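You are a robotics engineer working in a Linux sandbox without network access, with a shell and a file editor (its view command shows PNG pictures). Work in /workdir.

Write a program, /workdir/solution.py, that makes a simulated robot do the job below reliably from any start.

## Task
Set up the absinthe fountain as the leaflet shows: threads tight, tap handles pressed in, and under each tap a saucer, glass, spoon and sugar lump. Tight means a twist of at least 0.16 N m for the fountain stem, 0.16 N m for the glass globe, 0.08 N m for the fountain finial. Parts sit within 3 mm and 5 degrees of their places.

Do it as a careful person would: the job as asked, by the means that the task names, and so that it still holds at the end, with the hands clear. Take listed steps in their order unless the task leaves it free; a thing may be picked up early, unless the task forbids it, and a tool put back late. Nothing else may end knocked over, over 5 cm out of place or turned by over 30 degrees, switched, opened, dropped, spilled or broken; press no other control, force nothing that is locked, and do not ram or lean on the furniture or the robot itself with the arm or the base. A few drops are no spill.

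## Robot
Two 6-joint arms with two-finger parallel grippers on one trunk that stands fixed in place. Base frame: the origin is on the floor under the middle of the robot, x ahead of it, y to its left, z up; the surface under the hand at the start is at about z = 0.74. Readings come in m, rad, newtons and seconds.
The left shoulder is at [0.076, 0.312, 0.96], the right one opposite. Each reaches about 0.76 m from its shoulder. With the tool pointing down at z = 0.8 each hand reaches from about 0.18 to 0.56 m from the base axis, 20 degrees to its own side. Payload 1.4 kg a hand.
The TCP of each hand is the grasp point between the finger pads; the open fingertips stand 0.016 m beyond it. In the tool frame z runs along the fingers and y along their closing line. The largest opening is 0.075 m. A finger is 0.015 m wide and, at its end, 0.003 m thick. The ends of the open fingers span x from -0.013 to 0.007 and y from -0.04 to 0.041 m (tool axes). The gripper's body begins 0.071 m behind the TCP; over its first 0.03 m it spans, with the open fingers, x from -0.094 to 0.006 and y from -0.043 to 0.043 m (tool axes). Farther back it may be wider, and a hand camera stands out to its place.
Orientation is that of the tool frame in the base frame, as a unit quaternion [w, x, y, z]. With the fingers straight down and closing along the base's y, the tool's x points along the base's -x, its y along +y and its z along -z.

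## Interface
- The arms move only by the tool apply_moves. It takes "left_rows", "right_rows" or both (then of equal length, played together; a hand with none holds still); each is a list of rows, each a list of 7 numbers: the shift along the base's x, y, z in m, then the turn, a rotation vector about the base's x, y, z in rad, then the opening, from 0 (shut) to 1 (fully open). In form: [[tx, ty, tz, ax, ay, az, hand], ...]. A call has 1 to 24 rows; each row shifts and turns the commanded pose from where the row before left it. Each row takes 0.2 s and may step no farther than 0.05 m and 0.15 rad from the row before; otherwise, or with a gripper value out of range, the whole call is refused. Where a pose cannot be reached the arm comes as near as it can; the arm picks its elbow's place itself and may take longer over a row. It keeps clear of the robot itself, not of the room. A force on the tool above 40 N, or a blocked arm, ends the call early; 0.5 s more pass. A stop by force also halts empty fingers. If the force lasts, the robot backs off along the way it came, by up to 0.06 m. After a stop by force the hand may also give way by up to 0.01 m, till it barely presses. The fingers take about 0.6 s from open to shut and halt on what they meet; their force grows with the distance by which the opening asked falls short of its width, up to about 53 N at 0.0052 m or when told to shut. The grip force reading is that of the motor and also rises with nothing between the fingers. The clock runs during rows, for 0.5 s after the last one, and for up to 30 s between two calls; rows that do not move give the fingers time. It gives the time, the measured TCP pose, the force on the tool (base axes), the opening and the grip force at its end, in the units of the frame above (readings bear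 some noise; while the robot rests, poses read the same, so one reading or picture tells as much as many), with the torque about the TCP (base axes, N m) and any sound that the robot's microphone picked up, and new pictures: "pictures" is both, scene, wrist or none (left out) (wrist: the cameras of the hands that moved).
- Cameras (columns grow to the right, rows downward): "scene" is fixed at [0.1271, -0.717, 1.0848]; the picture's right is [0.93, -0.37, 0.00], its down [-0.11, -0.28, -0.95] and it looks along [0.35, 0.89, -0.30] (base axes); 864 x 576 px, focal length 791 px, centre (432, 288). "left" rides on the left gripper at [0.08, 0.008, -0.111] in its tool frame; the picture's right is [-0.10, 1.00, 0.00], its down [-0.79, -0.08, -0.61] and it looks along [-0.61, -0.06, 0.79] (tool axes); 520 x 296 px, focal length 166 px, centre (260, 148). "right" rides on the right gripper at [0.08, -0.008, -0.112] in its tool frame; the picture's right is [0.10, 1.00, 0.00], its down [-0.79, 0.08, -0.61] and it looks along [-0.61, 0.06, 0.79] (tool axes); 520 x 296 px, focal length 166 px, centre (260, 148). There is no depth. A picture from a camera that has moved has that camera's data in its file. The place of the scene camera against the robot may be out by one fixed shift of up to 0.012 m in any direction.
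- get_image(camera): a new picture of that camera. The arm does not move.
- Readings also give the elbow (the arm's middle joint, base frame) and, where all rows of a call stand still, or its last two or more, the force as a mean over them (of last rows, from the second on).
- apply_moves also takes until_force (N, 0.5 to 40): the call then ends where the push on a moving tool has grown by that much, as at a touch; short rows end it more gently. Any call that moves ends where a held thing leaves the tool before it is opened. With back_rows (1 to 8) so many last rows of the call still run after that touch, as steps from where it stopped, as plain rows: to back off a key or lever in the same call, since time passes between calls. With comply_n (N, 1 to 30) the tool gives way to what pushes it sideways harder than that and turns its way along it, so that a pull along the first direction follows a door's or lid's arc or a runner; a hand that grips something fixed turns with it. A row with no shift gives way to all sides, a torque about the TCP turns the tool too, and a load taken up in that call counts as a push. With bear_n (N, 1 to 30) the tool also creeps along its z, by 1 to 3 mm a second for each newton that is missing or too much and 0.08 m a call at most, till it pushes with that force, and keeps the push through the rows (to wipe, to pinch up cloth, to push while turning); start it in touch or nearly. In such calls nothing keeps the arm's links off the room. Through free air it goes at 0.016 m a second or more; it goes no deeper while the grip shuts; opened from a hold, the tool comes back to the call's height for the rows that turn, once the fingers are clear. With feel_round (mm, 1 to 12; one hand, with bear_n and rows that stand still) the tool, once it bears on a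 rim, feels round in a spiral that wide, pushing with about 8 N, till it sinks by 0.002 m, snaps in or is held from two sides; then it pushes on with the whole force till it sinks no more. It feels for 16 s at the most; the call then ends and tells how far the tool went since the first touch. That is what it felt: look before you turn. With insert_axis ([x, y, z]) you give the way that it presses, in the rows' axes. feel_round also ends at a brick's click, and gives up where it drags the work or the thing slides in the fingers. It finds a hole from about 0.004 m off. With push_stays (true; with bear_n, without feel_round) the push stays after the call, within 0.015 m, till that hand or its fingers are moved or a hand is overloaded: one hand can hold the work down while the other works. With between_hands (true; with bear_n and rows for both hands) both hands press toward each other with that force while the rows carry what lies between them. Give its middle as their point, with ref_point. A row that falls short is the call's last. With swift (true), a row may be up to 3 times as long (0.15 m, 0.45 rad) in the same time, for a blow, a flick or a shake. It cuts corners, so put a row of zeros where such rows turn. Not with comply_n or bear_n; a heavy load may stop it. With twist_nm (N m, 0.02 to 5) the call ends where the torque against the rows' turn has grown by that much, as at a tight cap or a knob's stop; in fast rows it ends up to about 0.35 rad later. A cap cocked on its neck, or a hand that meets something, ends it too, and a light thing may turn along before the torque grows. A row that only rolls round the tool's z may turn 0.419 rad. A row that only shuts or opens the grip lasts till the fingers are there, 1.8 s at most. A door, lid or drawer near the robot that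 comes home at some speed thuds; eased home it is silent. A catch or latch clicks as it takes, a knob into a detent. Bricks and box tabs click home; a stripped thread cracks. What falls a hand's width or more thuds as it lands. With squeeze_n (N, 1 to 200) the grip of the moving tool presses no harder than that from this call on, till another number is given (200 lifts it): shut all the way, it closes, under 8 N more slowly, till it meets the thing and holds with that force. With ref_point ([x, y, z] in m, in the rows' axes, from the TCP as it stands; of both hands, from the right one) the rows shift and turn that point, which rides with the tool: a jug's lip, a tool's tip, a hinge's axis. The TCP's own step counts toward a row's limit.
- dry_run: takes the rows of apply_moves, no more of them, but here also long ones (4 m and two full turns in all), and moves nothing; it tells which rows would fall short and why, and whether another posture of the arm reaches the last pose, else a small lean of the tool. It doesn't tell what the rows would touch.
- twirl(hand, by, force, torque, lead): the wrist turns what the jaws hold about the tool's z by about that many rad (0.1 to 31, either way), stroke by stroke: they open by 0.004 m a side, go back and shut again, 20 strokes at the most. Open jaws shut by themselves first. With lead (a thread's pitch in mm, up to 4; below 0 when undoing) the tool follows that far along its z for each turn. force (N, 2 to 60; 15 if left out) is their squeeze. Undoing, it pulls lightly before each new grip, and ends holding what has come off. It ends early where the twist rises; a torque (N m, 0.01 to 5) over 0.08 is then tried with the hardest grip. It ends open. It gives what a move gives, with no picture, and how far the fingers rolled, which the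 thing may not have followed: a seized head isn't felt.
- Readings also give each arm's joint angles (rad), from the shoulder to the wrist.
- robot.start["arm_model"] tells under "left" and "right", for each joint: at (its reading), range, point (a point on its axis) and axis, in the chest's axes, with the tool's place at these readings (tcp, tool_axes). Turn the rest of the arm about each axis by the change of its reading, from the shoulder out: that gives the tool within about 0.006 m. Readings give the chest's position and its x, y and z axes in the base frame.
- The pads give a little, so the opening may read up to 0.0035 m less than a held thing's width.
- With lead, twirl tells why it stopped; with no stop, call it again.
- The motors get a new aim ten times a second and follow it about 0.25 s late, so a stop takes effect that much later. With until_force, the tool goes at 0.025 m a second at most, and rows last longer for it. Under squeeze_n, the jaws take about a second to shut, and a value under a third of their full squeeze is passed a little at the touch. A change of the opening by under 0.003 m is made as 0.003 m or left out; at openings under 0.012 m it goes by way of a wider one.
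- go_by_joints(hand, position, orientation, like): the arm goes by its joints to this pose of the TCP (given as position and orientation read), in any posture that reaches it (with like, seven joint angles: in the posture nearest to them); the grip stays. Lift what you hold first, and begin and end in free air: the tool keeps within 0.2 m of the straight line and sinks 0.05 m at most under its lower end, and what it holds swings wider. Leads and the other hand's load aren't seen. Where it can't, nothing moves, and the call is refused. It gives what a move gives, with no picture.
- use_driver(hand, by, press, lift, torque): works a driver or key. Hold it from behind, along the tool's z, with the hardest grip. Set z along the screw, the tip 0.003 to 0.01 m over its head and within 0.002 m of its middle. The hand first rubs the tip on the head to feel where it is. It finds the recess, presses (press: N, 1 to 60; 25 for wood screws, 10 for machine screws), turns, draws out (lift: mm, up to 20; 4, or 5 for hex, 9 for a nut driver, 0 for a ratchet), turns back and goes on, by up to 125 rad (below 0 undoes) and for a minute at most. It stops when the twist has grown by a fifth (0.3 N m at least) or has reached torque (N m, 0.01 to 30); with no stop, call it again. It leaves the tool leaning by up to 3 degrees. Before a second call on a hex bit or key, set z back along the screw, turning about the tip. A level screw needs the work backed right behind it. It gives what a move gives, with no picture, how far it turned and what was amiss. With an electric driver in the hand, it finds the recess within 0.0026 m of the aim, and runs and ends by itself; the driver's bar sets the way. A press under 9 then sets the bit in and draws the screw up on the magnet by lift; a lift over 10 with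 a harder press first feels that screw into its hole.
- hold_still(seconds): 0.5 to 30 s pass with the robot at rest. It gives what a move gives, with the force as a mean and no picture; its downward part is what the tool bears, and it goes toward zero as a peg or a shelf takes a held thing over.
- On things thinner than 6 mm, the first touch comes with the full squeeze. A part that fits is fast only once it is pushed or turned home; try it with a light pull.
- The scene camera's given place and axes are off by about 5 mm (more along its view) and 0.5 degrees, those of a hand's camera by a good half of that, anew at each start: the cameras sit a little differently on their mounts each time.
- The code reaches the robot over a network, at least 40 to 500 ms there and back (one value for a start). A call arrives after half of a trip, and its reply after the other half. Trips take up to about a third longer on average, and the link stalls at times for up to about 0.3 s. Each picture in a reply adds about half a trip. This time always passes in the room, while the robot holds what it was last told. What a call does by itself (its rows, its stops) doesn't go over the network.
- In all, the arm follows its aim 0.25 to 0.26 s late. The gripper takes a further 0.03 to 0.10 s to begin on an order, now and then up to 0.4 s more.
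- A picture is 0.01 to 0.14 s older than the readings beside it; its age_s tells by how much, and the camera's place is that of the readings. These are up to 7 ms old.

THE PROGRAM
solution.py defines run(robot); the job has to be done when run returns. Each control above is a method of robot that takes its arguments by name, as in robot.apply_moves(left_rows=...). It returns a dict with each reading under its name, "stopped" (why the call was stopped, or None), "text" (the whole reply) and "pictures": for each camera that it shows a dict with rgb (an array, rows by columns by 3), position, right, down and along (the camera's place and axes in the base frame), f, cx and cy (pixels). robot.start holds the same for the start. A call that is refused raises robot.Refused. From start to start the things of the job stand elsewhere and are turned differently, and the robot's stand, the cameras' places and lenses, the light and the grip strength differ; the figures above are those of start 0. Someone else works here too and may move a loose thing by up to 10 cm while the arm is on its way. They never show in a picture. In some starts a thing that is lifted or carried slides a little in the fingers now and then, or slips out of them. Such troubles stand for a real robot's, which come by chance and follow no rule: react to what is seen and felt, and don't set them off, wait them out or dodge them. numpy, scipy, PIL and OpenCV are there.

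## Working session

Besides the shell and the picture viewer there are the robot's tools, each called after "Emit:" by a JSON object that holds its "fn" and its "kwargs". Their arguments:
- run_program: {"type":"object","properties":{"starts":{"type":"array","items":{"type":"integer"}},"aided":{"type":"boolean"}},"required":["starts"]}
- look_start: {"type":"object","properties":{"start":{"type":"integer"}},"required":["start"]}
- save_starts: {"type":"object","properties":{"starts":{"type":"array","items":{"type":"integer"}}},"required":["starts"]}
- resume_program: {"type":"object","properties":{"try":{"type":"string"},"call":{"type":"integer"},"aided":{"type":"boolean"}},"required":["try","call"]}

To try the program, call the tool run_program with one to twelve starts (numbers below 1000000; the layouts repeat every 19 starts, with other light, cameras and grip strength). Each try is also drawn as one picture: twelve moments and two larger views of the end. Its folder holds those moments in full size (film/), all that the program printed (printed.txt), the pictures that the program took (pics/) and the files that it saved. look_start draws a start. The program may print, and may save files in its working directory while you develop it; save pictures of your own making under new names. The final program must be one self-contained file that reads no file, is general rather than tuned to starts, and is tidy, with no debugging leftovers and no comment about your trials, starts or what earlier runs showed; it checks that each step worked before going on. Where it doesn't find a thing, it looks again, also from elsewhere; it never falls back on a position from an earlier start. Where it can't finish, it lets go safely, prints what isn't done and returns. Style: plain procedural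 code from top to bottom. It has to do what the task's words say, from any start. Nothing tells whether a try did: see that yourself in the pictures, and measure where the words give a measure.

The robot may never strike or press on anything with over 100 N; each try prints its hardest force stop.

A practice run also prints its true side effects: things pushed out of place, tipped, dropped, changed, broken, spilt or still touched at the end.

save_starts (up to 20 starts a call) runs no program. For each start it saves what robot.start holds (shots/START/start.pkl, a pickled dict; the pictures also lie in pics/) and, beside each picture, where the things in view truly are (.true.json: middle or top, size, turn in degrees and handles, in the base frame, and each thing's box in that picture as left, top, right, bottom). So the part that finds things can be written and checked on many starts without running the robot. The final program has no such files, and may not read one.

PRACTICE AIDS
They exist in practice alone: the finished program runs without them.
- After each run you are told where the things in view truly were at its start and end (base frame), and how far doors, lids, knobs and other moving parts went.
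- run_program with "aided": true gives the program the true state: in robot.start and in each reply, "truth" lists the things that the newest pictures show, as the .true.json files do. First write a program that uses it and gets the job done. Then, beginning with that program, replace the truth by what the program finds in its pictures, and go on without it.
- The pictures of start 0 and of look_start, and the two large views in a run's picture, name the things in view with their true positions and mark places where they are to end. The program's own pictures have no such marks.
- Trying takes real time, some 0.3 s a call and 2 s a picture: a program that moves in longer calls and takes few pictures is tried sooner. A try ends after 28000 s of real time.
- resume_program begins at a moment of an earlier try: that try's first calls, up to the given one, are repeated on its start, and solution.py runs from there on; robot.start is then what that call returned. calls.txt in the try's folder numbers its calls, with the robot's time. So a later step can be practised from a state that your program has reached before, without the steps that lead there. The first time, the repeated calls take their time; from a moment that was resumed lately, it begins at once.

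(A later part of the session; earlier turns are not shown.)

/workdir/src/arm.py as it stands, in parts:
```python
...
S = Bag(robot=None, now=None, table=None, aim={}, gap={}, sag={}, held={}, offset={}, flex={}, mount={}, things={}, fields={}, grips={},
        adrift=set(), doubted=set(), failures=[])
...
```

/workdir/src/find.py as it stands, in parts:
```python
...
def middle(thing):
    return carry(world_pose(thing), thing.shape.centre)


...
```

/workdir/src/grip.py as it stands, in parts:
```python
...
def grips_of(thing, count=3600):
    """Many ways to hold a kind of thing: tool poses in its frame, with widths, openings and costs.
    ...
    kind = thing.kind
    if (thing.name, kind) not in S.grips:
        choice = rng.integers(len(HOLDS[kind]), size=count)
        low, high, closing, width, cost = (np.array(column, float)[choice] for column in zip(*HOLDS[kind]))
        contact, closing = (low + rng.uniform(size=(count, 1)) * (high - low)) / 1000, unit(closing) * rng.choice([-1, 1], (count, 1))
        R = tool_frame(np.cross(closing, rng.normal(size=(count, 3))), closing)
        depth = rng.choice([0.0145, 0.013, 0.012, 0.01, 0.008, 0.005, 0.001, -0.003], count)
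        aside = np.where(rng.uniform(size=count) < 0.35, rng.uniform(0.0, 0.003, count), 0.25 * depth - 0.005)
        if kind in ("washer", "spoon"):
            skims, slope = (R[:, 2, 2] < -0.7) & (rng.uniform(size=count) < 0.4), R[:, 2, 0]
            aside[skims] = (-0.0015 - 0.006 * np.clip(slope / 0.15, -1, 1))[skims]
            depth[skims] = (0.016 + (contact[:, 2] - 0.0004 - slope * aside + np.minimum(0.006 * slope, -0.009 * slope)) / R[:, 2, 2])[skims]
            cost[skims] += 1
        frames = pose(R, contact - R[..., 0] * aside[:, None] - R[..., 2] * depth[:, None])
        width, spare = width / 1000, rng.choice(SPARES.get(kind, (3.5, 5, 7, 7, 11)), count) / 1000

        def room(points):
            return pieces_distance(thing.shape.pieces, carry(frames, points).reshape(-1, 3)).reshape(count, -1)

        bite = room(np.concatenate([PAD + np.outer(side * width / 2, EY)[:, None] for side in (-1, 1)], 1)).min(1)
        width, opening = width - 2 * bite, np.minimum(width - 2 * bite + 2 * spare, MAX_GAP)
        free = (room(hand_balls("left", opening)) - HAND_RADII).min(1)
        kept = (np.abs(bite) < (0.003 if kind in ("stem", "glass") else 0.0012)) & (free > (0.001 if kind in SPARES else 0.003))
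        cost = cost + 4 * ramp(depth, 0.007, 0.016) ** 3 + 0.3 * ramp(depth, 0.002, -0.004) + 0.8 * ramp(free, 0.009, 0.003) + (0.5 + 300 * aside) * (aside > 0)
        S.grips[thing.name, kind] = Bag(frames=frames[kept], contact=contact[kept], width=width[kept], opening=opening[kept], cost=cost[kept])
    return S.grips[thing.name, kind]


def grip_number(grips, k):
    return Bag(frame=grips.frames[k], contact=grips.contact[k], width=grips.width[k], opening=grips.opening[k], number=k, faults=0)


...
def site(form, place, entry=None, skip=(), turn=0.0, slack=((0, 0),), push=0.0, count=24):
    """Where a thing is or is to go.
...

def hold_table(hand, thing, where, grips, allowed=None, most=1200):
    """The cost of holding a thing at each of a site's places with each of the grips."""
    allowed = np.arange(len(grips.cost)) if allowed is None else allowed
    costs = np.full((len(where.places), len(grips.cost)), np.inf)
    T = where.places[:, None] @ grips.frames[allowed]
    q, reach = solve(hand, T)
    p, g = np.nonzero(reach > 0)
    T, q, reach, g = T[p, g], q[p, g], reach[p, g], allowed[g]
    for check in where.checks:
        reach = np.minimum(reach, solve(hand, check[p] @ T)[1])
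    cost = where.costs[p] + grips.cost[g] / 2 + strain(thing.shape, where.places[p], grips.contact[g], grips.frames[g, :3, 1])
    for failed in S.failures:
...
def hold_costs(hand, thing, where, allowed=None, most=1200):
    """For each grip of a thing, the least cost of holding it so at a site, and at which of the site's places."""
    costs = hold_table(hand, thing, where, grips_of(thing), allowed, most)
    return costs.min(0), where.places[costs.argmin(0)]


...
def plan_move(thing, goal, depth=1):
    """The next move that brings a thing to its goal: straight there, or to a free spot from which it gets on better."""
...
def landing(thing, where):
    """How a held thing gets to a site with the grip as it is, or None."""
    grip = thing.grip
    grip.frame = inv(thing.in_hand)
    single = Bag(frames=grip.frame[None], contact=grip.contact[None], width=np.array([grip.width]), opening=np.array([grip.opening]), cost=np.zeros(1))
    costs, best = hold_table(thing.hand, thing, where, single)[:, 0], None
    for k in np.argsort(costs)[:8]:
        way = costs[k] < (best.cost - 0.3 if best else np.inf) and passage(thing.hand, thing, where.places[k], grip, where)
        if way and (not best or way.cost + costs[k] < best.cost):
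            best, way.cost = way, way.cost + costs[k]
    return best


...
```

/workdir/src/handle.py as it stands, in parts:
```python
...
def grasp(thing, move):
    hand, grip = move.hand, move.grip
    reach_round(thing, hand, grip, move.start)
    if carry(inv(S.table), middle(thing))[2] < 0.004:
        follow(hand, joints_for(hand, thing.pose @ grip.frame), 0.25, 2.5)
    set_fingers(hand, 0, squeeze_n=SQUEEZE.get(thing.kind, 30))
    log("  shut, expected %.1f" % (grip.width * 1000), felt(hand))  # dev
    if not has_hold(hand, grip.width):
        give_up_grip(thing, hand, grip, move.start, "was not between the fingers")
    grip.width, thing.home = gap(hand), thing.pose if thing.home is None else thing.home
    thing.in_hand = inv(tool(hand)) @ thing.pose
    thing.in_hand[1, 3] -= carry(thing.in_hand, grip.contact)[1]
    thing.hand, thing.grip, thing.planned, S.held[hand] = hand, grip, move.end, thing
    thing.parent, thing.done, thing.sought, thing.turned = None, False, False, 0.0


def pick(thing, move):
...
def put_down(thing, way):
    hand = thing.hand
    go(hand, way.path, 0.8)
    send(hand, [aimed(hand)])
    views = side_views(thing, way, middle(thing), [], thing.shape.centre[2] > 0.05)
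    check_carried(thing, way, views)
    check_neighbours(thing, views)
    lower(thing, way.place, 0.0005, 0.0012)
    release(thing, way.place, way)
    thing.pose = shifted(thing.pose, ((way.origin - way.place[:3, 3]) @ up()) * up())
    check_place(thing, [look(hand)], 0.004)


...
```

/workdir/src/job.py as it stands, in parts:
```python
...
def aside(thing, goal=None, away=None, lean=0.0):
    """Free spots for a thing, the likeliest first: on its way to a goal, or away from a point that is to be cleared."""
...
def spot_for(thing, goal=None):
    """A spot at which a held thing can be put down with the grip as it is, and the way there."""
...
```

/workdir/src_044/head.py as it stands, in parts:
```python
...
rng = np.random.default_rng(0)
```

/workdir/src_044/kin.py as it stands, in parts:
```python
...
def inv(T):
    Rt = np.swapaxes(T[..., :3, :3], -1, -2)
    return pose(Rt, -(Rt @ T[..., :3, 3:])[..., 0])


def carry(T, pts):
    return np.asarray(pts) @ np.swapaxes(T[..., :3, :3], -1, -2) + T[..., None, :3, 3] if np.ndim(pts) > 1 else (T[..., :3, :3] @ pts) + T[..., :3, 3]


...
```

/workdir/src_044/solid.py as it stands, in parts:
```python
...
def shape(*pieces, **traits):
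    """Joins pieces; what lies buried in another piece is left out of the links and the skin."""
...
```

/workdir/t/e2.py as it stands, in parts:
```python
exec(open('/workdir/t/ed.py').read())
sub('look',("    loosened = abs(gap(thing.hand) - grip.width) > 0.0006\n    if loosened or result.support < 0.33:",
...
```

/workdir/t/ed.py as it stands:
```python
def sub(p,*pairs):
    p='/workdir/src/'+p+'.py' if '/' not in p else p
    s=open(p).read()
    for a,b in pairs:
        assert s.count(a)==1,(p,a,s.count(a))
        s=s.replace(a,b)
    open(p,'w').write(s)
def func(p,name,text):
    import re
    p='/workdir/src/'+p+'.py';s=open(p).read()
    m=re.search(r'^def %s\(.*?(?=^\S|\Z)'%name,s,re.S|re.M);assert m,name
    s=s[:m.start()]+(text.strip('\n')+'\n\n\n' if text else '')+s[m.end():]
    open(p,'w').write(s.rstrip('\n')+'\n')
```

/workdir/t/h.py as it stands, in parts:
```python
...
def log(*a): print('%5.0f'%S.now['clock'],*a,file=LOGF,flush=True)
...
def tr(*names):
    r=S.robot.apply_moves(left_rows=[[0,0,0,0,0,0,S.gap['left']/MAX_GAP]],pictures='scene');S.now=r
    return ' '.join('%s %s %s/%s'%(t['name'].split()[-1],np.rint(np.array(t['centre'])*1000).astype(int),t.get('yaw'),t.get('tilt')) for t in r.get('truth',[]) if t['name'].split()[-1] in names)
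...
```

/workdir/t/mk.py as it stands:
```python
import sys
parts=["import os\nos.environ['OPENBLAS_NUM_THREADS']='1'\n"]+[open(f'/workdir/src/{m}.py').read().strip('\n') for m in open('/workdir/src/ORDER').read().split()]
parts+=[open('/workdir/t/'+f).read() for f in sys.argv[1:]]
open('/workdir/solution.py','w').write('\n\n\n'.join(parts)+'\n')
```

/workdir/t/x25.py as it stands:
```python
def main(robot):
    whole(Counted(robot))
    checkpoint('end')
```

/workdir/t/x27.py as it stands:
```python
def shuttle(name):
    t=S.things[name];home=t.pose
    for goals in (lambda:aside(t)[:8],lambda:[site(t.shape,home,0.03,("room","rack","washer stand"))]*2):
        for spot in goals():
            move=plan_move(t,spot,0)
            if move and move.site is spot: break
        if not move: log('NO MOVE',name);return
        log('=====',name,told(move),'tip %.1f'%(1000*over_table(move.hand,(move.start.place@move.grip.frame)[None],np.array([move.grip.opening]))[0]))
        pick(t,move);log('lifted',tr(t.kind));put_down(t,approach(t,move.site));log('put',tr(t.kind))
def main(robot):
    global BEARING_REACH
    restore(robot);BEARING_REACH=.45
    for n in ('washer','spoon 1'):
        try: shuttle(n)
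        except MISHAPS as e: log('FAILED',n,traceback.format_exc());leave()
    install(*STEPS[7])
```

```bash
cd /workdir; python3 - <<'E'
exec(open('/workdir/t/ed.py').read())
sub('handle',("[], thing.shape.centre[2] > 0.05)","[], 1 if thing.shape.centre[2] > 0.05 else 0)"))
E
python3 t/mk.py h.py x27.py; for s in 0 5 2 9 11 17; do echo == $s; grep -E "=====|shut|lifted|NO MOVE|put " runs/045_start$s/log.txt | grep -v aside | cut -c1-150 | head -12; done
```

```text
== 0
    0 ===== washer left c6.1 at [0.  0.  1.5] w32/54 p89/90 to [374.3 514.3 736.3] tip 17.0
   17   shut, expected 31.6 F[-0.3 -0.1 -0.1] M[-0.01, -0.04, 0.03] gap 30.8 grip 9
   21 lifted washer [357 445 812] -112.0/1
    try: shuttle(n)
  File "solution.py", line 2897, in shuttle
    pick(t,move);log('lifted',tr(t.kind));put_down(t,approach(t,move.site));log('put',tr(t.kind))
   37 ===== spoon 1 left c6.9 at [-61.2   0.    1. ] w11/33 p88/89 to [455.8 672.8 735.6] tip 13.7
   57   shut, expected 10.8 F[-0.6 -0.3 -0. ] M[0.01, 0.01, -0.02] gap 0.0 grip 0
    try: shuttle(n)
  File "solution.py", line 2897, in shuttle
    pick(t,move);log('lifted',tr(t.kind));put_down(t,approach(t,move.site));log('put',tr(t.kind))
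   81 ===== lid right c2.1 at [ 0.   0.  33.5] w4/16 p75/76 to [ 476.2 -192.2  734.5] stop
== 5
    0 ===== washer left c6.1 at [0.  0.  1.5] w32/54 p80/80 to [353.9 516.6 737.3] tip 16.9
   20   shut, expected 31.6 F[ 0.2 -0.1 -0.2] M[0.02, -0.02, -0.01] gap 30.7 grip 10
   25 lifted washer [351 445 813] -109.0/1
    try: shuttle(n)
  File "solution.py", line 2897, in shuttle
    pick(t,move);log('lifted',tr(t.kind));put_down(t,approach(t,move.site));log('put',tr(t.kind))
   42 ===== spoon 1 left c7.4 at [-60.7   0.    1. ] w11/33 p89/88 to [399.5 523.  736.3] tip 12.9
   64   shut, expected 10.8 F[-0.  -0.1  0.1] M[-0.05, -0.01, 0.01] gap 0.0 grip 0
    try: shuttle(n)
  File "solution.py", line 2897, in shuttle
    pick(t,move);log('lifted',tr(t.kind));put_down(t,approach(t,move.site));log('put',tr(t.kind))
   91 ===== lid right c2.1 at [ 0.   0.  33.3] w4/16 p80/80 to [ 397.6 -311.6  737.5] stop
== 2
    0 ===== washer left c6.2 at [0.  0.  1.5] w32/54 p78/78 to [205.4 625.5 743.5] tip 16.6
   22   shut, expected 31.6 F[ 0.1  0.  -0.5] M[0.03, 0.0, 0.01] gap 31.1 grip 6
   26 lifted washer [269 569 817] -107.0/4
    try: shuttle(n)
  File "solution.py", line 2897, in shuttle
    pick(t,move);log('lifted',tr(t.kind));put_down(t,approach(t,move.site));log('put',tr(t.kind))
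   42 ===== spoon 1 left c6.9 at [-59.9   0.    1. ] w11/33 p89/88 to [241.7 681.6 743. ] tip 13.5
   60   shut, expected 10.8 F[-0.   0.3 -0. ] M[-0.03, -0.02, 0.02] gap 9.7 grip 28
   64 lifted spoon [405 665 753] -178.0/0 spoon [408 586 783] -178.0/0
    try: shuttle(n)
  File "solution.py", line 2897, in shuttle
    pick(t,move);log('lifted',tr(t.kind));put_down(t,approach(t,move.site));log('put',tr(t.kind))
== 9
    0 ===== washer left c6.1 at [0.  0.  1.5] w32/54 p89/89 to [301.7 525.5 740. ] tip 16.7
   18   shut, expected 31.6 F[ 0.1  0.  -0. ] M[0.03, 0.01, 0.01] gap 30.8 grip 9
   22 lifted washer [318 454 812] -90.0/1
    try: shuttle(n)
  File "solution.py", line 2897, in shuttle
    pick(t,move);log('lifted',tr(t.kind));put_down(t,approach(t,move.site));log('put',tr(t.kind))
   38 ===== spoon 1 left c9.6 at [-61.9   0.    1. ] w11/33 p47/46 to [561.9 583.5 735.5] tip 14.0
   54   shut, expected 10.6 F[ 0.4  0.1 -0.5] M[-0.04, 0.01, -0.02] gap 0.0 grip 26
    try: shuttle(n)
  File "solution.py", line 2897, in shuttle
    pick(t,move);log('lifted',tr(t.kind));put_down(t,approach(t,move.site));log('put',tr(t.kind))
   80 ===== lid left c2.1 at [ 0.   0.  33.9] w4/16 p78/78 to [359.2  35.5 738.9] stop
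== 11
    0 ===== washer left c6.3 at [0.  0.  1.5] w32/54 p80/80 to [396.7 540.5 735.9] tip 16.9
   23   shut, expected 31.6 F[ 0.4  0.1 -0.1] M[0.02, 0.03, -0.01] gap 7.2 grip 6
    try: shuttle(n)
  File "solution.py", line 2897, in shuttle
    pick(t,move);log('lifted',tr(t.kind));put_down(t,approach(t,move.site));log('put',tr(t.kind))
   29 ===== spoon 1 left c8.7 at [-59.1   0.    1. ] w11/25 p89/89 to [462.1 671.8 735.3] tip 13.4
   46   shut, expected 10.7 F[ 1.5  0.6 -0.4] M[0.03, 0.03, 0.0] gap 0.0 grip 39
    try: shuttle(n)
  File "solution.py", line 2897, in shuttle
    pick(t,move);log('lifted',tr(t.kind));put_down(t,approach(t,move.site));log('put',tr(t.kind))
   94 ===== lid right c2.1 at [ 0.   0.  33.2] w4/16 p79/80 to [ 432.5 -162.4  735.5] stop
  134 ===== lid right c2.0 at [ 0.   0.  33.9] w4/16 p89/90 to [ 440.9 -165.6  735.4] stop
== 17
    0 ===== washer left c6.1 at [0.  0.  1.5] w32/54 p89/89 to [347.3 529.4 735.5] tip 16.8
   23   shut, expected 31.6 F[-0.2 -0.  -0.1] M[0.01, -0.03, -0.02] gap 31.4 grip 7
   27 lifted washer [324 477 815] -92.0/0
    try: shuttle(n)
  File "solution.py", line 2897, in shuttle
    pick(t,move);log('lifted',tr(t.kind));put_down(t,approach(t,move.site));log('put',tr(t.kind))
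   44 ===== spoon 1 left c8.7 at [-60.3   0.    1. ] w10/32 p76/75 to [560.1 540.1 733. ] tip 13.8
   61   shut, expected 10.5 F[ 0.9  0.6 -0.2] M[0.01, -0.02, 0.01] gap 8.7 grip 32
    try: shuttle(n)
  File "solution.py", line 2897, in shuttle
    pick(t,move);log('lifted',tr(t.kind));put_down(t,approach(t,move.site));log('put',tr(t.kind))
   88 ===== lid right c2.1 at [ 0.   0.  33.1] w4/16 p81/82 to [433.6 -87.7 734.7] stop
```

```bash
cd /workdir; python3 - <<'E'
exec(open('/workdir/t/ed.py').read())
sub('grip',('''        if kind in ("washer", "spoon"):
            skims, slope = (R[:, 2, 2] < -0.7) & (rng.uniform(size=count) < 0.4), R[:, 2, 0]
            aside[skims] = (-0.0015 - 0.006 * np.clip(slope / 0.15, -1, 1))[skims]
            depth[skims] = (0.016 + (contact[:, 2] - 0.0004 - slope * aside + np.minimum(0.006 * slope, -0.009 * slope)) / R[:, 2, 2])[skims]
            cost[skims] += 1
''','''        skims, slope = (kind in ("washer", "spoon")) & (R[:, 2, 2] < -0.7) & (rng.uniform(size=count) < 0.4), R[:, 2, 0]
        aside[skims] = (-0.0015 - 0.006 * np.clip(slope / 0.15, -1, 1))[skims]
        depth[skims] = 0.016 + (contact[:, 2] - 0.0004 - slope * aside + np.minimum(0.006 * slope, -0.009 * slope))[skims] / R[skims, 2, 2]
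'''),
("opening=opening[kept], cost=cost[kept])","opening=opening[kept],\n                                        cost=cost[kept], skims=skims[kept])"),
("    allowed = np.arange(len(grips.cost)) if allowed is None else allowed\n",""),
("def hold_table(hand, thing, where, grips, allowed=None, most=1200):","def hold_table(hand, thing, where, grips, allowed, most=1200):"),
("    costs = hold_table(hand, thing, where, grips_of(thing), allowed, most)\n",'''    grips = grips_of(thing)
    allowed = np.arange(len(grips.cost)) if allowed is None else allowed
    costs = hold_table(hand, thing, where, grips, allowed[lies_flat(thing) | ~grips.skims[allowed]], most)
'''),
("hold_table(thing.hand, thing, where, single)","hold_table(thing.hand, thing, where, single, np.arange(1))"),
("def grip_number(",'''def lies_flat(thing):
    return carry(inv(S.table), middle(thing))[2] < 0.004


def grip_number('''))
sub('handle',("    if carry(inv(S.table), middle(thing))[2] < 0.004:","    if lies_flat(thing):"))
sub('/workdir/t/x27.py',('''    for goals in (lambda:aside(t)[:8],lambda''','''    move=plan_move(t,site(t.shape,home,0.03,("room","rack","washer stand")),0);pick(t,move);t.home=None;put_down(t,spot_for(t)[1]);log('put',tr(t.kind))
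    for goals in (lambda'''),("*2):","*2,):"))
E
python3 t/mk.py h.py x27.py
```

```text
(no output)
```

Emit:
{"fn": "run_program", "kwargs": {"starts": [0,5,9,11], "aided": true}}

```text
start 0: the program ran to its end; ended at 708 s after 466 calls; force stops 0; side effects: none; picture: runs/046_start0/film.png
truly, at the start (base frame, m): marble plinth middle [0.481, 0.239, 0.756], turned -88.0 degrees; tap bar middle [0.37, 0.23, 0.777], turned -90.0 degrees; rubber washer middle [0.358, 0.446, 0.757], turned -112.0 degrees; ice guard middle [0.486, -0.133, 0.796], turned -138.0 degrees; fountain lid middle [0.501, -0.024, 0.758], turned -90.0 degrees; bistro saucer middle [0.39, 0.774, 0.75], turned 50.0 degrees; absinthe glass middle [0.652, 0.642, 0.802], turned 125.0 degrees; absinthe spoon middle [0.481, 0.603, 0.753], turned -168.0 degrees; sugar lump middle [0.381, -0.181, 0.752], turned -136.0 degrees; bistro saucer middle [0.534, 0.718, 0.75], turned -86.0 degrees; absinthe glass middle [0.668, 0.755, 0.802], turned 88.0 degrees; absinthe spoon middle [0.498, 0.525, 0.753], turned -168.0 degrees; sugar lump middle [0.363, -0.21, 0.752], turned -106.0 degrees; fountain stem middle [0.629, 0.508, 0.759], turned 24.0 degrees; glass globe middle [0.631, -0.15, 0.797], turned 84.0 degrees; fountain finial middle [0.313, 0.112, 0.751], turned 42.0 degrees
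truly, at the end (base frame, m): marble plinth middle [0.481, 0.239, 0.756], turned -88.0 degrees; tap bar middle [0.37, 0.23, 0.777], turned -90.0 degrees; rubber washer middle [0.359, 0.446, 0.757], turned -140.0 degrees; ice guard middle [0.486, -0.133, 0.796], turned -138.0 degrees; fountain lid middle [0.436, -0.266, 0.758], turned -172.0 degrees; bistro saucer middle [0.39, 0.774, 0.75], turned 50.0 degrees; absinthe glass middle [0.652, 0.642, 0.802], turned 125.0 degrees; absinthe spoon middle [0.481, 0.603, 0.753], turned -168.0 degrees; sugar lump middle [0.381, -0.181, 0.752], turned -136.0 degrees; bistro saucer middle [0.534, 0.718, 0.75], turned -86.0 degrees; absinthe glass middle [0.668, 0.755, 0.802], turned 88.0 degrees; absinthe spoon middle [0.497, 0.526, 0.753], turned -168.0 degrees; sugar lump middle [0.363, -0.21, 0.752], turned -106.0 degrees; fountain stem middle [0.629, 0.508, 0.759], turned 24.0 degrees; glass globe middle [0.631, -0.15, 0.797], turned 84.0 degrees; fountain finial middle [0.436, -0.266, 0.785], turned 90.0 degrees

start 5: the program ran to its end; ended at 698 s after 425 calls; force stops 0; side effects: none; picture: runs/046_start5/film.png
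truly, at the start (base frame, m): marble plinth middle [0.481, 0.224, 0.756], turned -90.0 degrees; tap bar middle [0.351, 0.246, 0.777], turned -85.0 degrees; rubber washer middle [0.35, 0.442, 0.757], turned -110.0 degrees; ice guard middle [0.468, -0.293, 0.796], turned 174.0 degrees; fountain lid middle [0.493, -0.024, 0.758], turned -107.0 degrees; bistro saucer middle [0.417, 0.741, 0.75], turned -84.0 degrees; absinthe glass middle [0.665, 0.591, 0.802], turned 6.0 degrees; absinthe spoon middle [0.526, 0.564, 0.753], turned 178.0 degrees; sugar lump middle [0.474, -0.186, 0.752], turned -92.0 degrees; bistro saucer middle [0.547, 0.713, 0.75], turned -97.0 degrees; absinthe glass middle [0.67, 0.727, 0.802], turned 0.0 degrees; absinthe spoon middle [0.523, 0.484, 0.753], turned 178.0 degrees; sugar lump middle [0.482, -0.219, 0.752], turned -62.0 degrees; fountain stem middle [0.718, 0.498, 0.86], turned -155.0 degrees; glass globe middle [0.679, -0.152, 0.797], turned 169.0 degrees; fountain finial middle [0.545, -0.116, 0.751], turned -4.0 degrees
truly, at the end (base frame, m): marble plinth middle [0.481, 0.224, 0.756], turned -90.0 degrees; rubber washer middle [0.35, 0.441, 0.757], turned -91.0 degrees; ice guard middle [0.468, -0.293, 0.796], turned 174.0 degrees; fountain lid middle [0.386, -0.281, 0.758], turned -151.0 degrees; bistro saucer middle [0.417, 0.741, 0.75], turned -84.0 degrees; absinthe glass middle [0.665, 0.591, 0.802], turned 6.0 degrees; absinthe spoon middle [0.526, 0.564, 0.753], turned 178.0 degrees; sugar lump middle [0.474, -0.186, 0.752], turned -92.0 degrees; bistro saucer middle [0.547, 0.713, 0.75], turned -97.0 degrees; absinthe glass middle [0.67, 0.727, 0.802], turned 0.0 degrees; absinthe spoon middle [0.522, 0.485,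 0.753], turned 178.0 degrees; sugar lump middle [0.482, -0.219, 0.752], turned -62.0 degrees; fountain stem middle [0.718, 0.498, 0.86], turned -155.0 degrees; glass globe middle [0.679, -0.152, 0.797], turned 169.0 degrees; fountain finial middle [0.386, -0.281, 0.785], turned 46.0 degrees; tap handle middle [0.398, -0.166, 0.748], turned 74.0 degrees

start 9: the program ran to its end; ended at 709 s after 484 calls; force stops 0; side effects: none; picture: runs/046_start9/film.png
truly, at the start (base frame, m): marble plinth middle [0.428, 0.284, 0.756], turned 89.0 degrees; tap bar middle [0.32, 0.23, 0.777], turned -90.0 degrees; rubber washer middle [0.32, 0.455, 0.757], turned -90.0 degrees; ice guard middle [0.575, -0.257, 0.796], turned -54.0 degrees; fountain lid middle [0.47, -0.016, 0.758], turned -130.0 degrees; bistro saucer middle [0.326, 0.73, 0.75], turned 49.0 degrees; absinthe glass middle [0.612, 0.529, 0.802], turned -97.0 degrees; absinthe spoon middle [0.443, 0.6, 0.753], turned -180.0 degrees; sugar lump middle [0.33, -0.223, 0.752], turned -105.0 degrees; bistro saucer middle [0.485, 0.72, 0.75], turned -90.0 degrees; absinthe glass middle [0.619, 0.685, 0.802], turned -90.0 degrees; absinthe spoon middle [0.443, 0.52, 0.753], turned -180.0 degrees; sugar lump middle [0.33, -0.257, 0.752], turned -75.0 degrees; fountain stem middle [0.616, 0.773, 0.755], turned 31.0 degrees; glass globe middle [0.652, -0.073, 0.797], turned -25.0 degrees; fountain finial middle [0.529, -0.117, 0.751], turned -162.0 degrees
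truly, at the end (base frame, m): marble plinth middle [0.428, 0.284, 0.756], turned 89.0 degrees; tap bar middle [0.32, 0.23, 0.777], turned -90.0 degrees; ice guard middle [0.575, -0.257, 0.796], turned -54.0 degrees; fountain lid middle [0.415, -0.294, 0.758], turned 142.0 degrees; bistro saucer middle [0.326, 0.73, 0.75], turned 49.0 degrees; absinthe glass middle [0.612, 0.529, 0.802], turned -97.0 degrees; absinthe spoon middle [0.443, 0.6, 0.753], turned -180.0 degrees; sugar lump middle [0.33, -0.223, 0.752], turned -105.0 degrees; bistro saucer middle [0.485, 0.72, 0.75], turned -90.0 degrees; absinthe glass middle [0.619, 0.685, 0.802], turned -90.0 degrees; absinthe spoon middle [0.441, 0.52, 0.753], turned -180.0 degrees; sugar lump middle [0.33, -0.257, 0.752], turned -75.0 degrees; fountain stem middle [0.616, 0.773, 0.755], turned 31.0 degrees; glass globe middle [0.652, -0.073, 0.797], turned -25.0 degrees; fountain finial middle [0.415, -0.294, 0.785], turned 60.0 degrees; tap handle middle [0.293, 0.035, 0.748], turned -74.0 degrees

start 11: the program ran to its end; ended at 694 s after 472 calls; force stops 0; side effects: none; picture: runs/046_start11/film.png
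truly, at the start (base frame, m): marble plinth middle [0.49, 0.243, 0.756], turned -93.0 degrees; tap bar middle [0.362, 0.273, 0.777], turned -89.0 degrees; rubber washer middle [0.367, 0.46, 0.757], turned -84.0 degrees; ice guard middle [0.535, -0.237, 0.796], turned -62.0 degrees; fountain lid middle [0.514, -0.111, 0.758], turned -9.0 degrees; bistro saucer middle [0.392, 0.762, 0.75], turned -178.0 degrees; absinthe glass middle [0.699, 0.625, 0.802], turned 16.0 degrees; absinthe spoon middle [0.481, 0.589, 0.753], turned -173.0 degrees; sugar lump middle [0.399, -0.267, 0.752], turned -111.0 degrees; bistro saucer middle [0.547, 0.727, 0.75], turned -100.0 degrees; absinthe glass middle [0.683, 0.747, 0.802], turned 125.0 degrees; absinthe spoon middle [0.49, 0.51, 0.753], turned -173.0 degrees; sugar lump middle [0.395, -0.301, 0.752], turned -81.0 degrees; fountain stem middle [0.666, 0.485, 0.76], turned -67.0 degrees; glass globe middle [0.668, -0.154, 0.797], turned 123.0 degrees; fountain finial middle [0.361, 0.067, 0.751], turned 95.0 degrees
truly, at the end (base frame, m): marble plinth middle [0.49, 0.243, 0.756], turned -93.0 degrees; tap bar middle [0.362, 0.273, 0.777], turned -89.0 degrees; rubber washer middle [0.367, 0.462, 0.757], turned -95.0 degrees; ice guard middle [0.535, -0.237, 0.796], turned -62.0 degrees; fountain lid middle [0.458, -0.153, 0.758], turned -72.0 degrees; bistro saucer middle [0.392, 0.762, 0.75], turned -178.0 degrees; absinthe glass middle [0.699, 0.625, 0.802], turned 16.0 degrees; absinthe spoon middle [0.481, 0.589, 0.753], turned -173.0 degrees; sugar lump middle [0.399, -0.267, 0.752], turned -111.0 degrees; bistro saucer middle [0.547, 0.727, 0.75], turned -100.0 degrees; absinthe glass middle [0.683, 0.747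, 0.802], turned 125.0 degrees; absinthe spoon middle [0.49, 0.511, 0.753], turned -173.0 degrees; sugar lump middle [0.395, -0.301, 0.752], turned -81.0 degrees; fountain stem middle [0.666, 0.485, 0.76], turned -67.0 degrees; glass globe middle [0.668, -0.154, 0.797], turned 123.0 degrees; fountain finial middle [0.458, -0.153, 0.785], turned 107.0 degrees
```

```bash
cd /workdir; python3 t/fz.py 046; for s in 0 5 9 11; do echo == $s; grep -E "=====|shut|TROUBLE|FAILED|NO MOVE" runs/046_start$s/log.txt | cut -c1-130 | head -22; done; grep -E " stroke|place lid" runs/046_start0/log.txt | tail -12 | cut -c1-150
```

```text
046_start0 right  18 pitch 73 n 13 Fz 10 at [ 433 -262] moved 6 spun -53 dz 27.0 | 0.03 0.06 0.11 0.14 0.16 0.16  | 
046_start11 right  18 pitch 74 n 13 Fz 10 at [ 446 -152] moved 13 spun -42 dz 27.0 | 0.01 0.01 0.05 0.06 0.16 0.19  | 
046_start5 right  18 pitch 74 n 13 Fz 11 at [ 387 -282] moved 2 spun -42 dz 27.0 | 0.03 0.04 0.00 0.07 0.16 0.16  | 
046_start9 right  18 pitch 87 n 13 Fz 10 at [ 398 -301] moved 21 spun -51 dz 27.0 | 0.06 0.06 0.00 0.08 0.15 0.13  | 
== 0
   21   shut, expected 31.6 F[-0.1  0.1 -0.2] M[-0.01, 0.03, -0.01] gap 30.8 grip 9
   24 ===== aside washer [360.5 514.9 743.5] 0.0
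   35 ===== washer left c4.6 at [0.  0.  1.5] w32/54 p89/88 to [360.7 450.7 753. ] tip 1.0
   49   shut, expected 31.6 F[0.  0.1 4.7] M[0.05, -0.06, 0.0] gap 30.2 grip 5
   81   shut, expected 10.5 F[ 0.  -0.1 -0.1] M[-0.01, 0.02, 0.03] gap 9.5 grip 31
   83 ===== aside spoon 1 [412.5 493.8 742.9] 0.0
   97 ===== spoon 1 left c6.2 at [-56.2   0.    1. ] w11/21 p88/89 to [530.4 539.2 748. ] tip 1.1
  111   shut, expected 10.5 F[-0.4 -0.6  4.6] M[0.0, -0.04, 0.0] gap 9.2 grip 33
  128 ===== lid right c2.1 at [ 0.   0.  33.7] w4/16 p78/78 to [ 444.9 -257.8  734.8] stop
  152   shut, expected 4.0 F[-1.4 -1.   0.2] M[-0.02, -0.05, -0.05] gap 3.4 grip 34
  174 ===== finial left c1.1 at [ 0.   0.  16.3] w22/44 p62/29 to [ 446.  -257.4  767.7] final
  199   shut, expected 21.6 F[ 0.  -0.2  0.2] M[0.04, -0.01, -0.01] gap 20.7 grip 31
  246 ===== tighten finial right c3.8 [ 0.   0.  18.7] 18 pitch 73
== 5
   19   shut, expected 31.6 F[-0.1  0.1  0. ] M[0.03, -0.01, 0.02] gap 31.0 grip 6
   22 ===== aside washer [359.  509.7 744.2] 0.0
   34 ===== washer left c4.8 at [0.  0.  1.5] w32/54 p88/88 to [342.9 442.  754. ] tip 0.7
   51   shut, expected 31.6 F[-0.  -0.2  3.2] M[0.0, 0.03, -0.03] gap 30.7 grip 4
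   87   shut, expected 10.6 F[-0.3 -0.  -0.2] M[-0.01, 0.04, 0.01] gap 9.2 grip 34
   90 ===== aside spoon 1 [411.9 528.5 743. ] 0.0
  106 ===== spoon 1 left c6.4 at [-57.2   0.    1. ] w11/25 p87/87 to [547.2 485.3 745.9] tip 0.2
  124   shut, expected 10.7 F[0.1 0.1 5.4] M[0.04, -0.05, 0.01] gap 9.2 grip 36
  144 ===== lid right c2.3 at [ 0.   0.  33.8] w4/12 p78/78 to [ 387.6 -278.5  737.7] stop
  170   shut, expected 4.0 F[ 2.9  1.6 -0.1] M[-0.03, 0.05, -0.01] gap 3.6 grip 29
  188 ===== finial right c2.7 at [ 0.   0.  16.7] w22/44 p51/40 to [ 388.4 -279.2  770.1] final
  203   shut, expected 21.6 F[-0.2  0.2  0.5] M[-0.01, 0.04, 0.02] gap 20.8 grip 26
  242 ===== tighten finial right c3.7 [ 0.   0.  17.1] 18 pitch 74
== 9
   17   shut, expected 31.6 F[-0.1 -0.   0. ] M[0.02, -0.03, 0.01] gap 31.2 grip 6
   19 ===== aside washer [309.5 506.5 746.9] 0.0
   31 ===== washer left c4.8 at [0.  0.  1.5] w32/54 p88/88 to [313.2 451.  756.1] tip 0.7
   46   shut, expected 31.6 F[0.1 0.1 3.5] M[0.02, -0.01, 0.03] gap 30.0 grip 8
   74   shut, expected 10.3 F[-0.1  0.2 -0.1] M[0.0, 0.0, 0.01] gap 9.4 grip 27
   76 ===== aside spoon 1 [324.6 615.5 746.6] 0.0
   90 ===== spoon 1 left c5.8 at [-59.2   0.    1. ] w11/33 p88/88 to [468.2 514.8 750.3] tip 0.5
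  109   shut, expected 10.8 F[-0.1  0.2  3.3] M[0.01, -0.01, 0.0] gap 9.4 grip 32
  126 ===== lid right c2.2 at [ 0.  0. 34.] w4/12 p79/79 to [ 383.5 -303.8  738.5] stop
  143   shut, expected 4.0 F[-0.  -0.3  0.3] M[-0.01, 0.03, 0.04] gap 3.5 grip 31
  164 ===== finial right c1.6 at [ 0.   0.  16.1] w22/44 p65/65 to [318.4  62.4 750.4] stop
  180   shut, expected 21.6 F[0.8 0.6 0.2] M[-0.01, 0.0, 0.03] gap 20.7 grip 28
  193 ===== finial left c2.3 at [ 0.   0.  18.3] w22/44 p63/25 to [ 384.7 -304.3  771.6] final
  215   shut, expected 21.6 F[ 1.9 -1.1 -0.2] M[0.04, 0.01, 0.02] gap 20.7 grip 28
  293 ===== tighten finial right c4.0 [ 0.   0.  18.8] 18 pitch 87
== 11
   20   shut, expected 31.6 F[ 0.4  0.2 -0.1] M[-0.02, -0.03, 0.03] gap 31.5 grip 6
   22 ===== aside washer [360.8 529.1 743.3] 0.0
   32 ===== washer left c4.7 at [0.  0.  1.5] w32/54 p89/88 to [365.7 463.7 752.6] tip 0.9
   52   shut, expected 31.6 F[-0.4 -0.2  0.9] M[-0.03, 0.02, -0.02] gap 30.4 grip 5
   81   shut, expected 10.7 F[-0.2  0.1 -0.1] M[-0.01, 0.01, 0.04] gap 9.4 grip 32
   84 ===== aside spoon 1 [383.3 549.4 743.1] 0.0
   99 ===== spoon 1 left c5.9 at [-58.2   0.    1. ] w11/33 p88/88 to [520.2 517.7 747.6] tip 1.0
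  114   shut, expected 10.8 F[0.5 0.4 3.6] M[-0.03, 0.02, 0.0] gap 9.5 grip 27
  131 ===== lid right c2.1 at [ 0.   0.  33.1] w4/16 p80/80 to [ 449.9 -134.1  735.3] stop
  142 TROUBLE the lid is not where it was
  173 ===== lid right c2.1 at [ 0.   0.  33.1] w4/16 p80/80 to [ 447.9 -151.   735.4] stop
  188   shut, expected 4.0 F[-0.4 -0.2  0.3] M[-0.01, -0.04, -0.03] gap 3.6 grip 31
  208 ===== finial left c1.7 at [ 0.   0.  17.4] w22/44 p64/26 to [ 449.6 -149.9  768.5] final
  228   shut, expected 21.6 F[ 0.1 -0.2 -0.1] M[0.0, 0.0, -0.02] gap 20.9 grip 29
  269 ===== tighten finial right c3.7 [ 0.   0.  17.9] 18 pitch 74
  526   stroke 3.8 0.04 0.06 0.05 0.06 0.02 0.05 0.06 0.00 0.04 [0.6 2.5 0.5] F[-0.7 -0.2  8.8] M[0.03, -0.17, 0.03] gap 20.7 grip 42
  537   [54] place lid d[-0.2 -1.8 -0.1] r[0. -0. -0.] sup [71] [87]
  560   stroke 4.3 0.04 0.04 0.05 0.03 0.04 0.02 0.02 0.01 0.07 [ 1.   1.2 -0.3] F[-3.  -2.1  9.4] M[0.06, -0.22, 0.05] gap 20.2 grip 41
  571   [55] place lid d[-0.5 -0.5 0. ] r[-0. 0. 0.] sup [71] [85]
  590   stroke 4.7 0.03 0.03 0.03 0.05 0.06 0.03 0.01 0.01 0.02 [ 1.5  1.3 -0.6] F[-1.   0.4  9. ] M[0.01, -0.28, 0.01] gap 20.7 grip 42
  601   [56] place lid d[-0.5 -1.1 0.1] r[-0. 0. 0.] sup [70] [87]
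  621   stroke 5.2 0.07 0.07 0.05 0.04 0.00 0.05 0.03 0.07 0.03 [ 0.8  2.2 -0.6] F[-2.1 -0.4  8.7] M[0.01, -0.25, 0.01] gap 20.7 grip 41
  632   [57] place lid d[-0.3 -1.8 -0.1] r[-0. 0. 0.] sup [69] [85]
  651   stroke 5.7 -0.01 0.03 0.02 0.04 0.07 0.06 -0.00 -0.00 -0.01 [0.6 1.9 0.9] F[-0.7 -0.6 20.1] M[0.0, -0.09, -0.02] gap 20.2 grip 42
  663   [58] place lid d[-0.4 -2.1 0. ] r[0. -0. -0.1] sup [71] [88]
  692   stroke 6.1 0.05 0.07 0.07 0.03 0.06 0.11 0.14 0.16 0.16 [ 2.4 -1.3 -0.2] F[-0.6 -0.6 18.6] M[-0.02, -0.1, 0.14] gap 20.4 grip 42
  704   [59] place lid d[-0.3 -0.9 0.1] r[-0. -0. -0.] sup [69] [85]
```

```bash
cd /workdir; python3 t/mk.py h.py x25.py; cp -r src src_047
```

```text
(no output)
```

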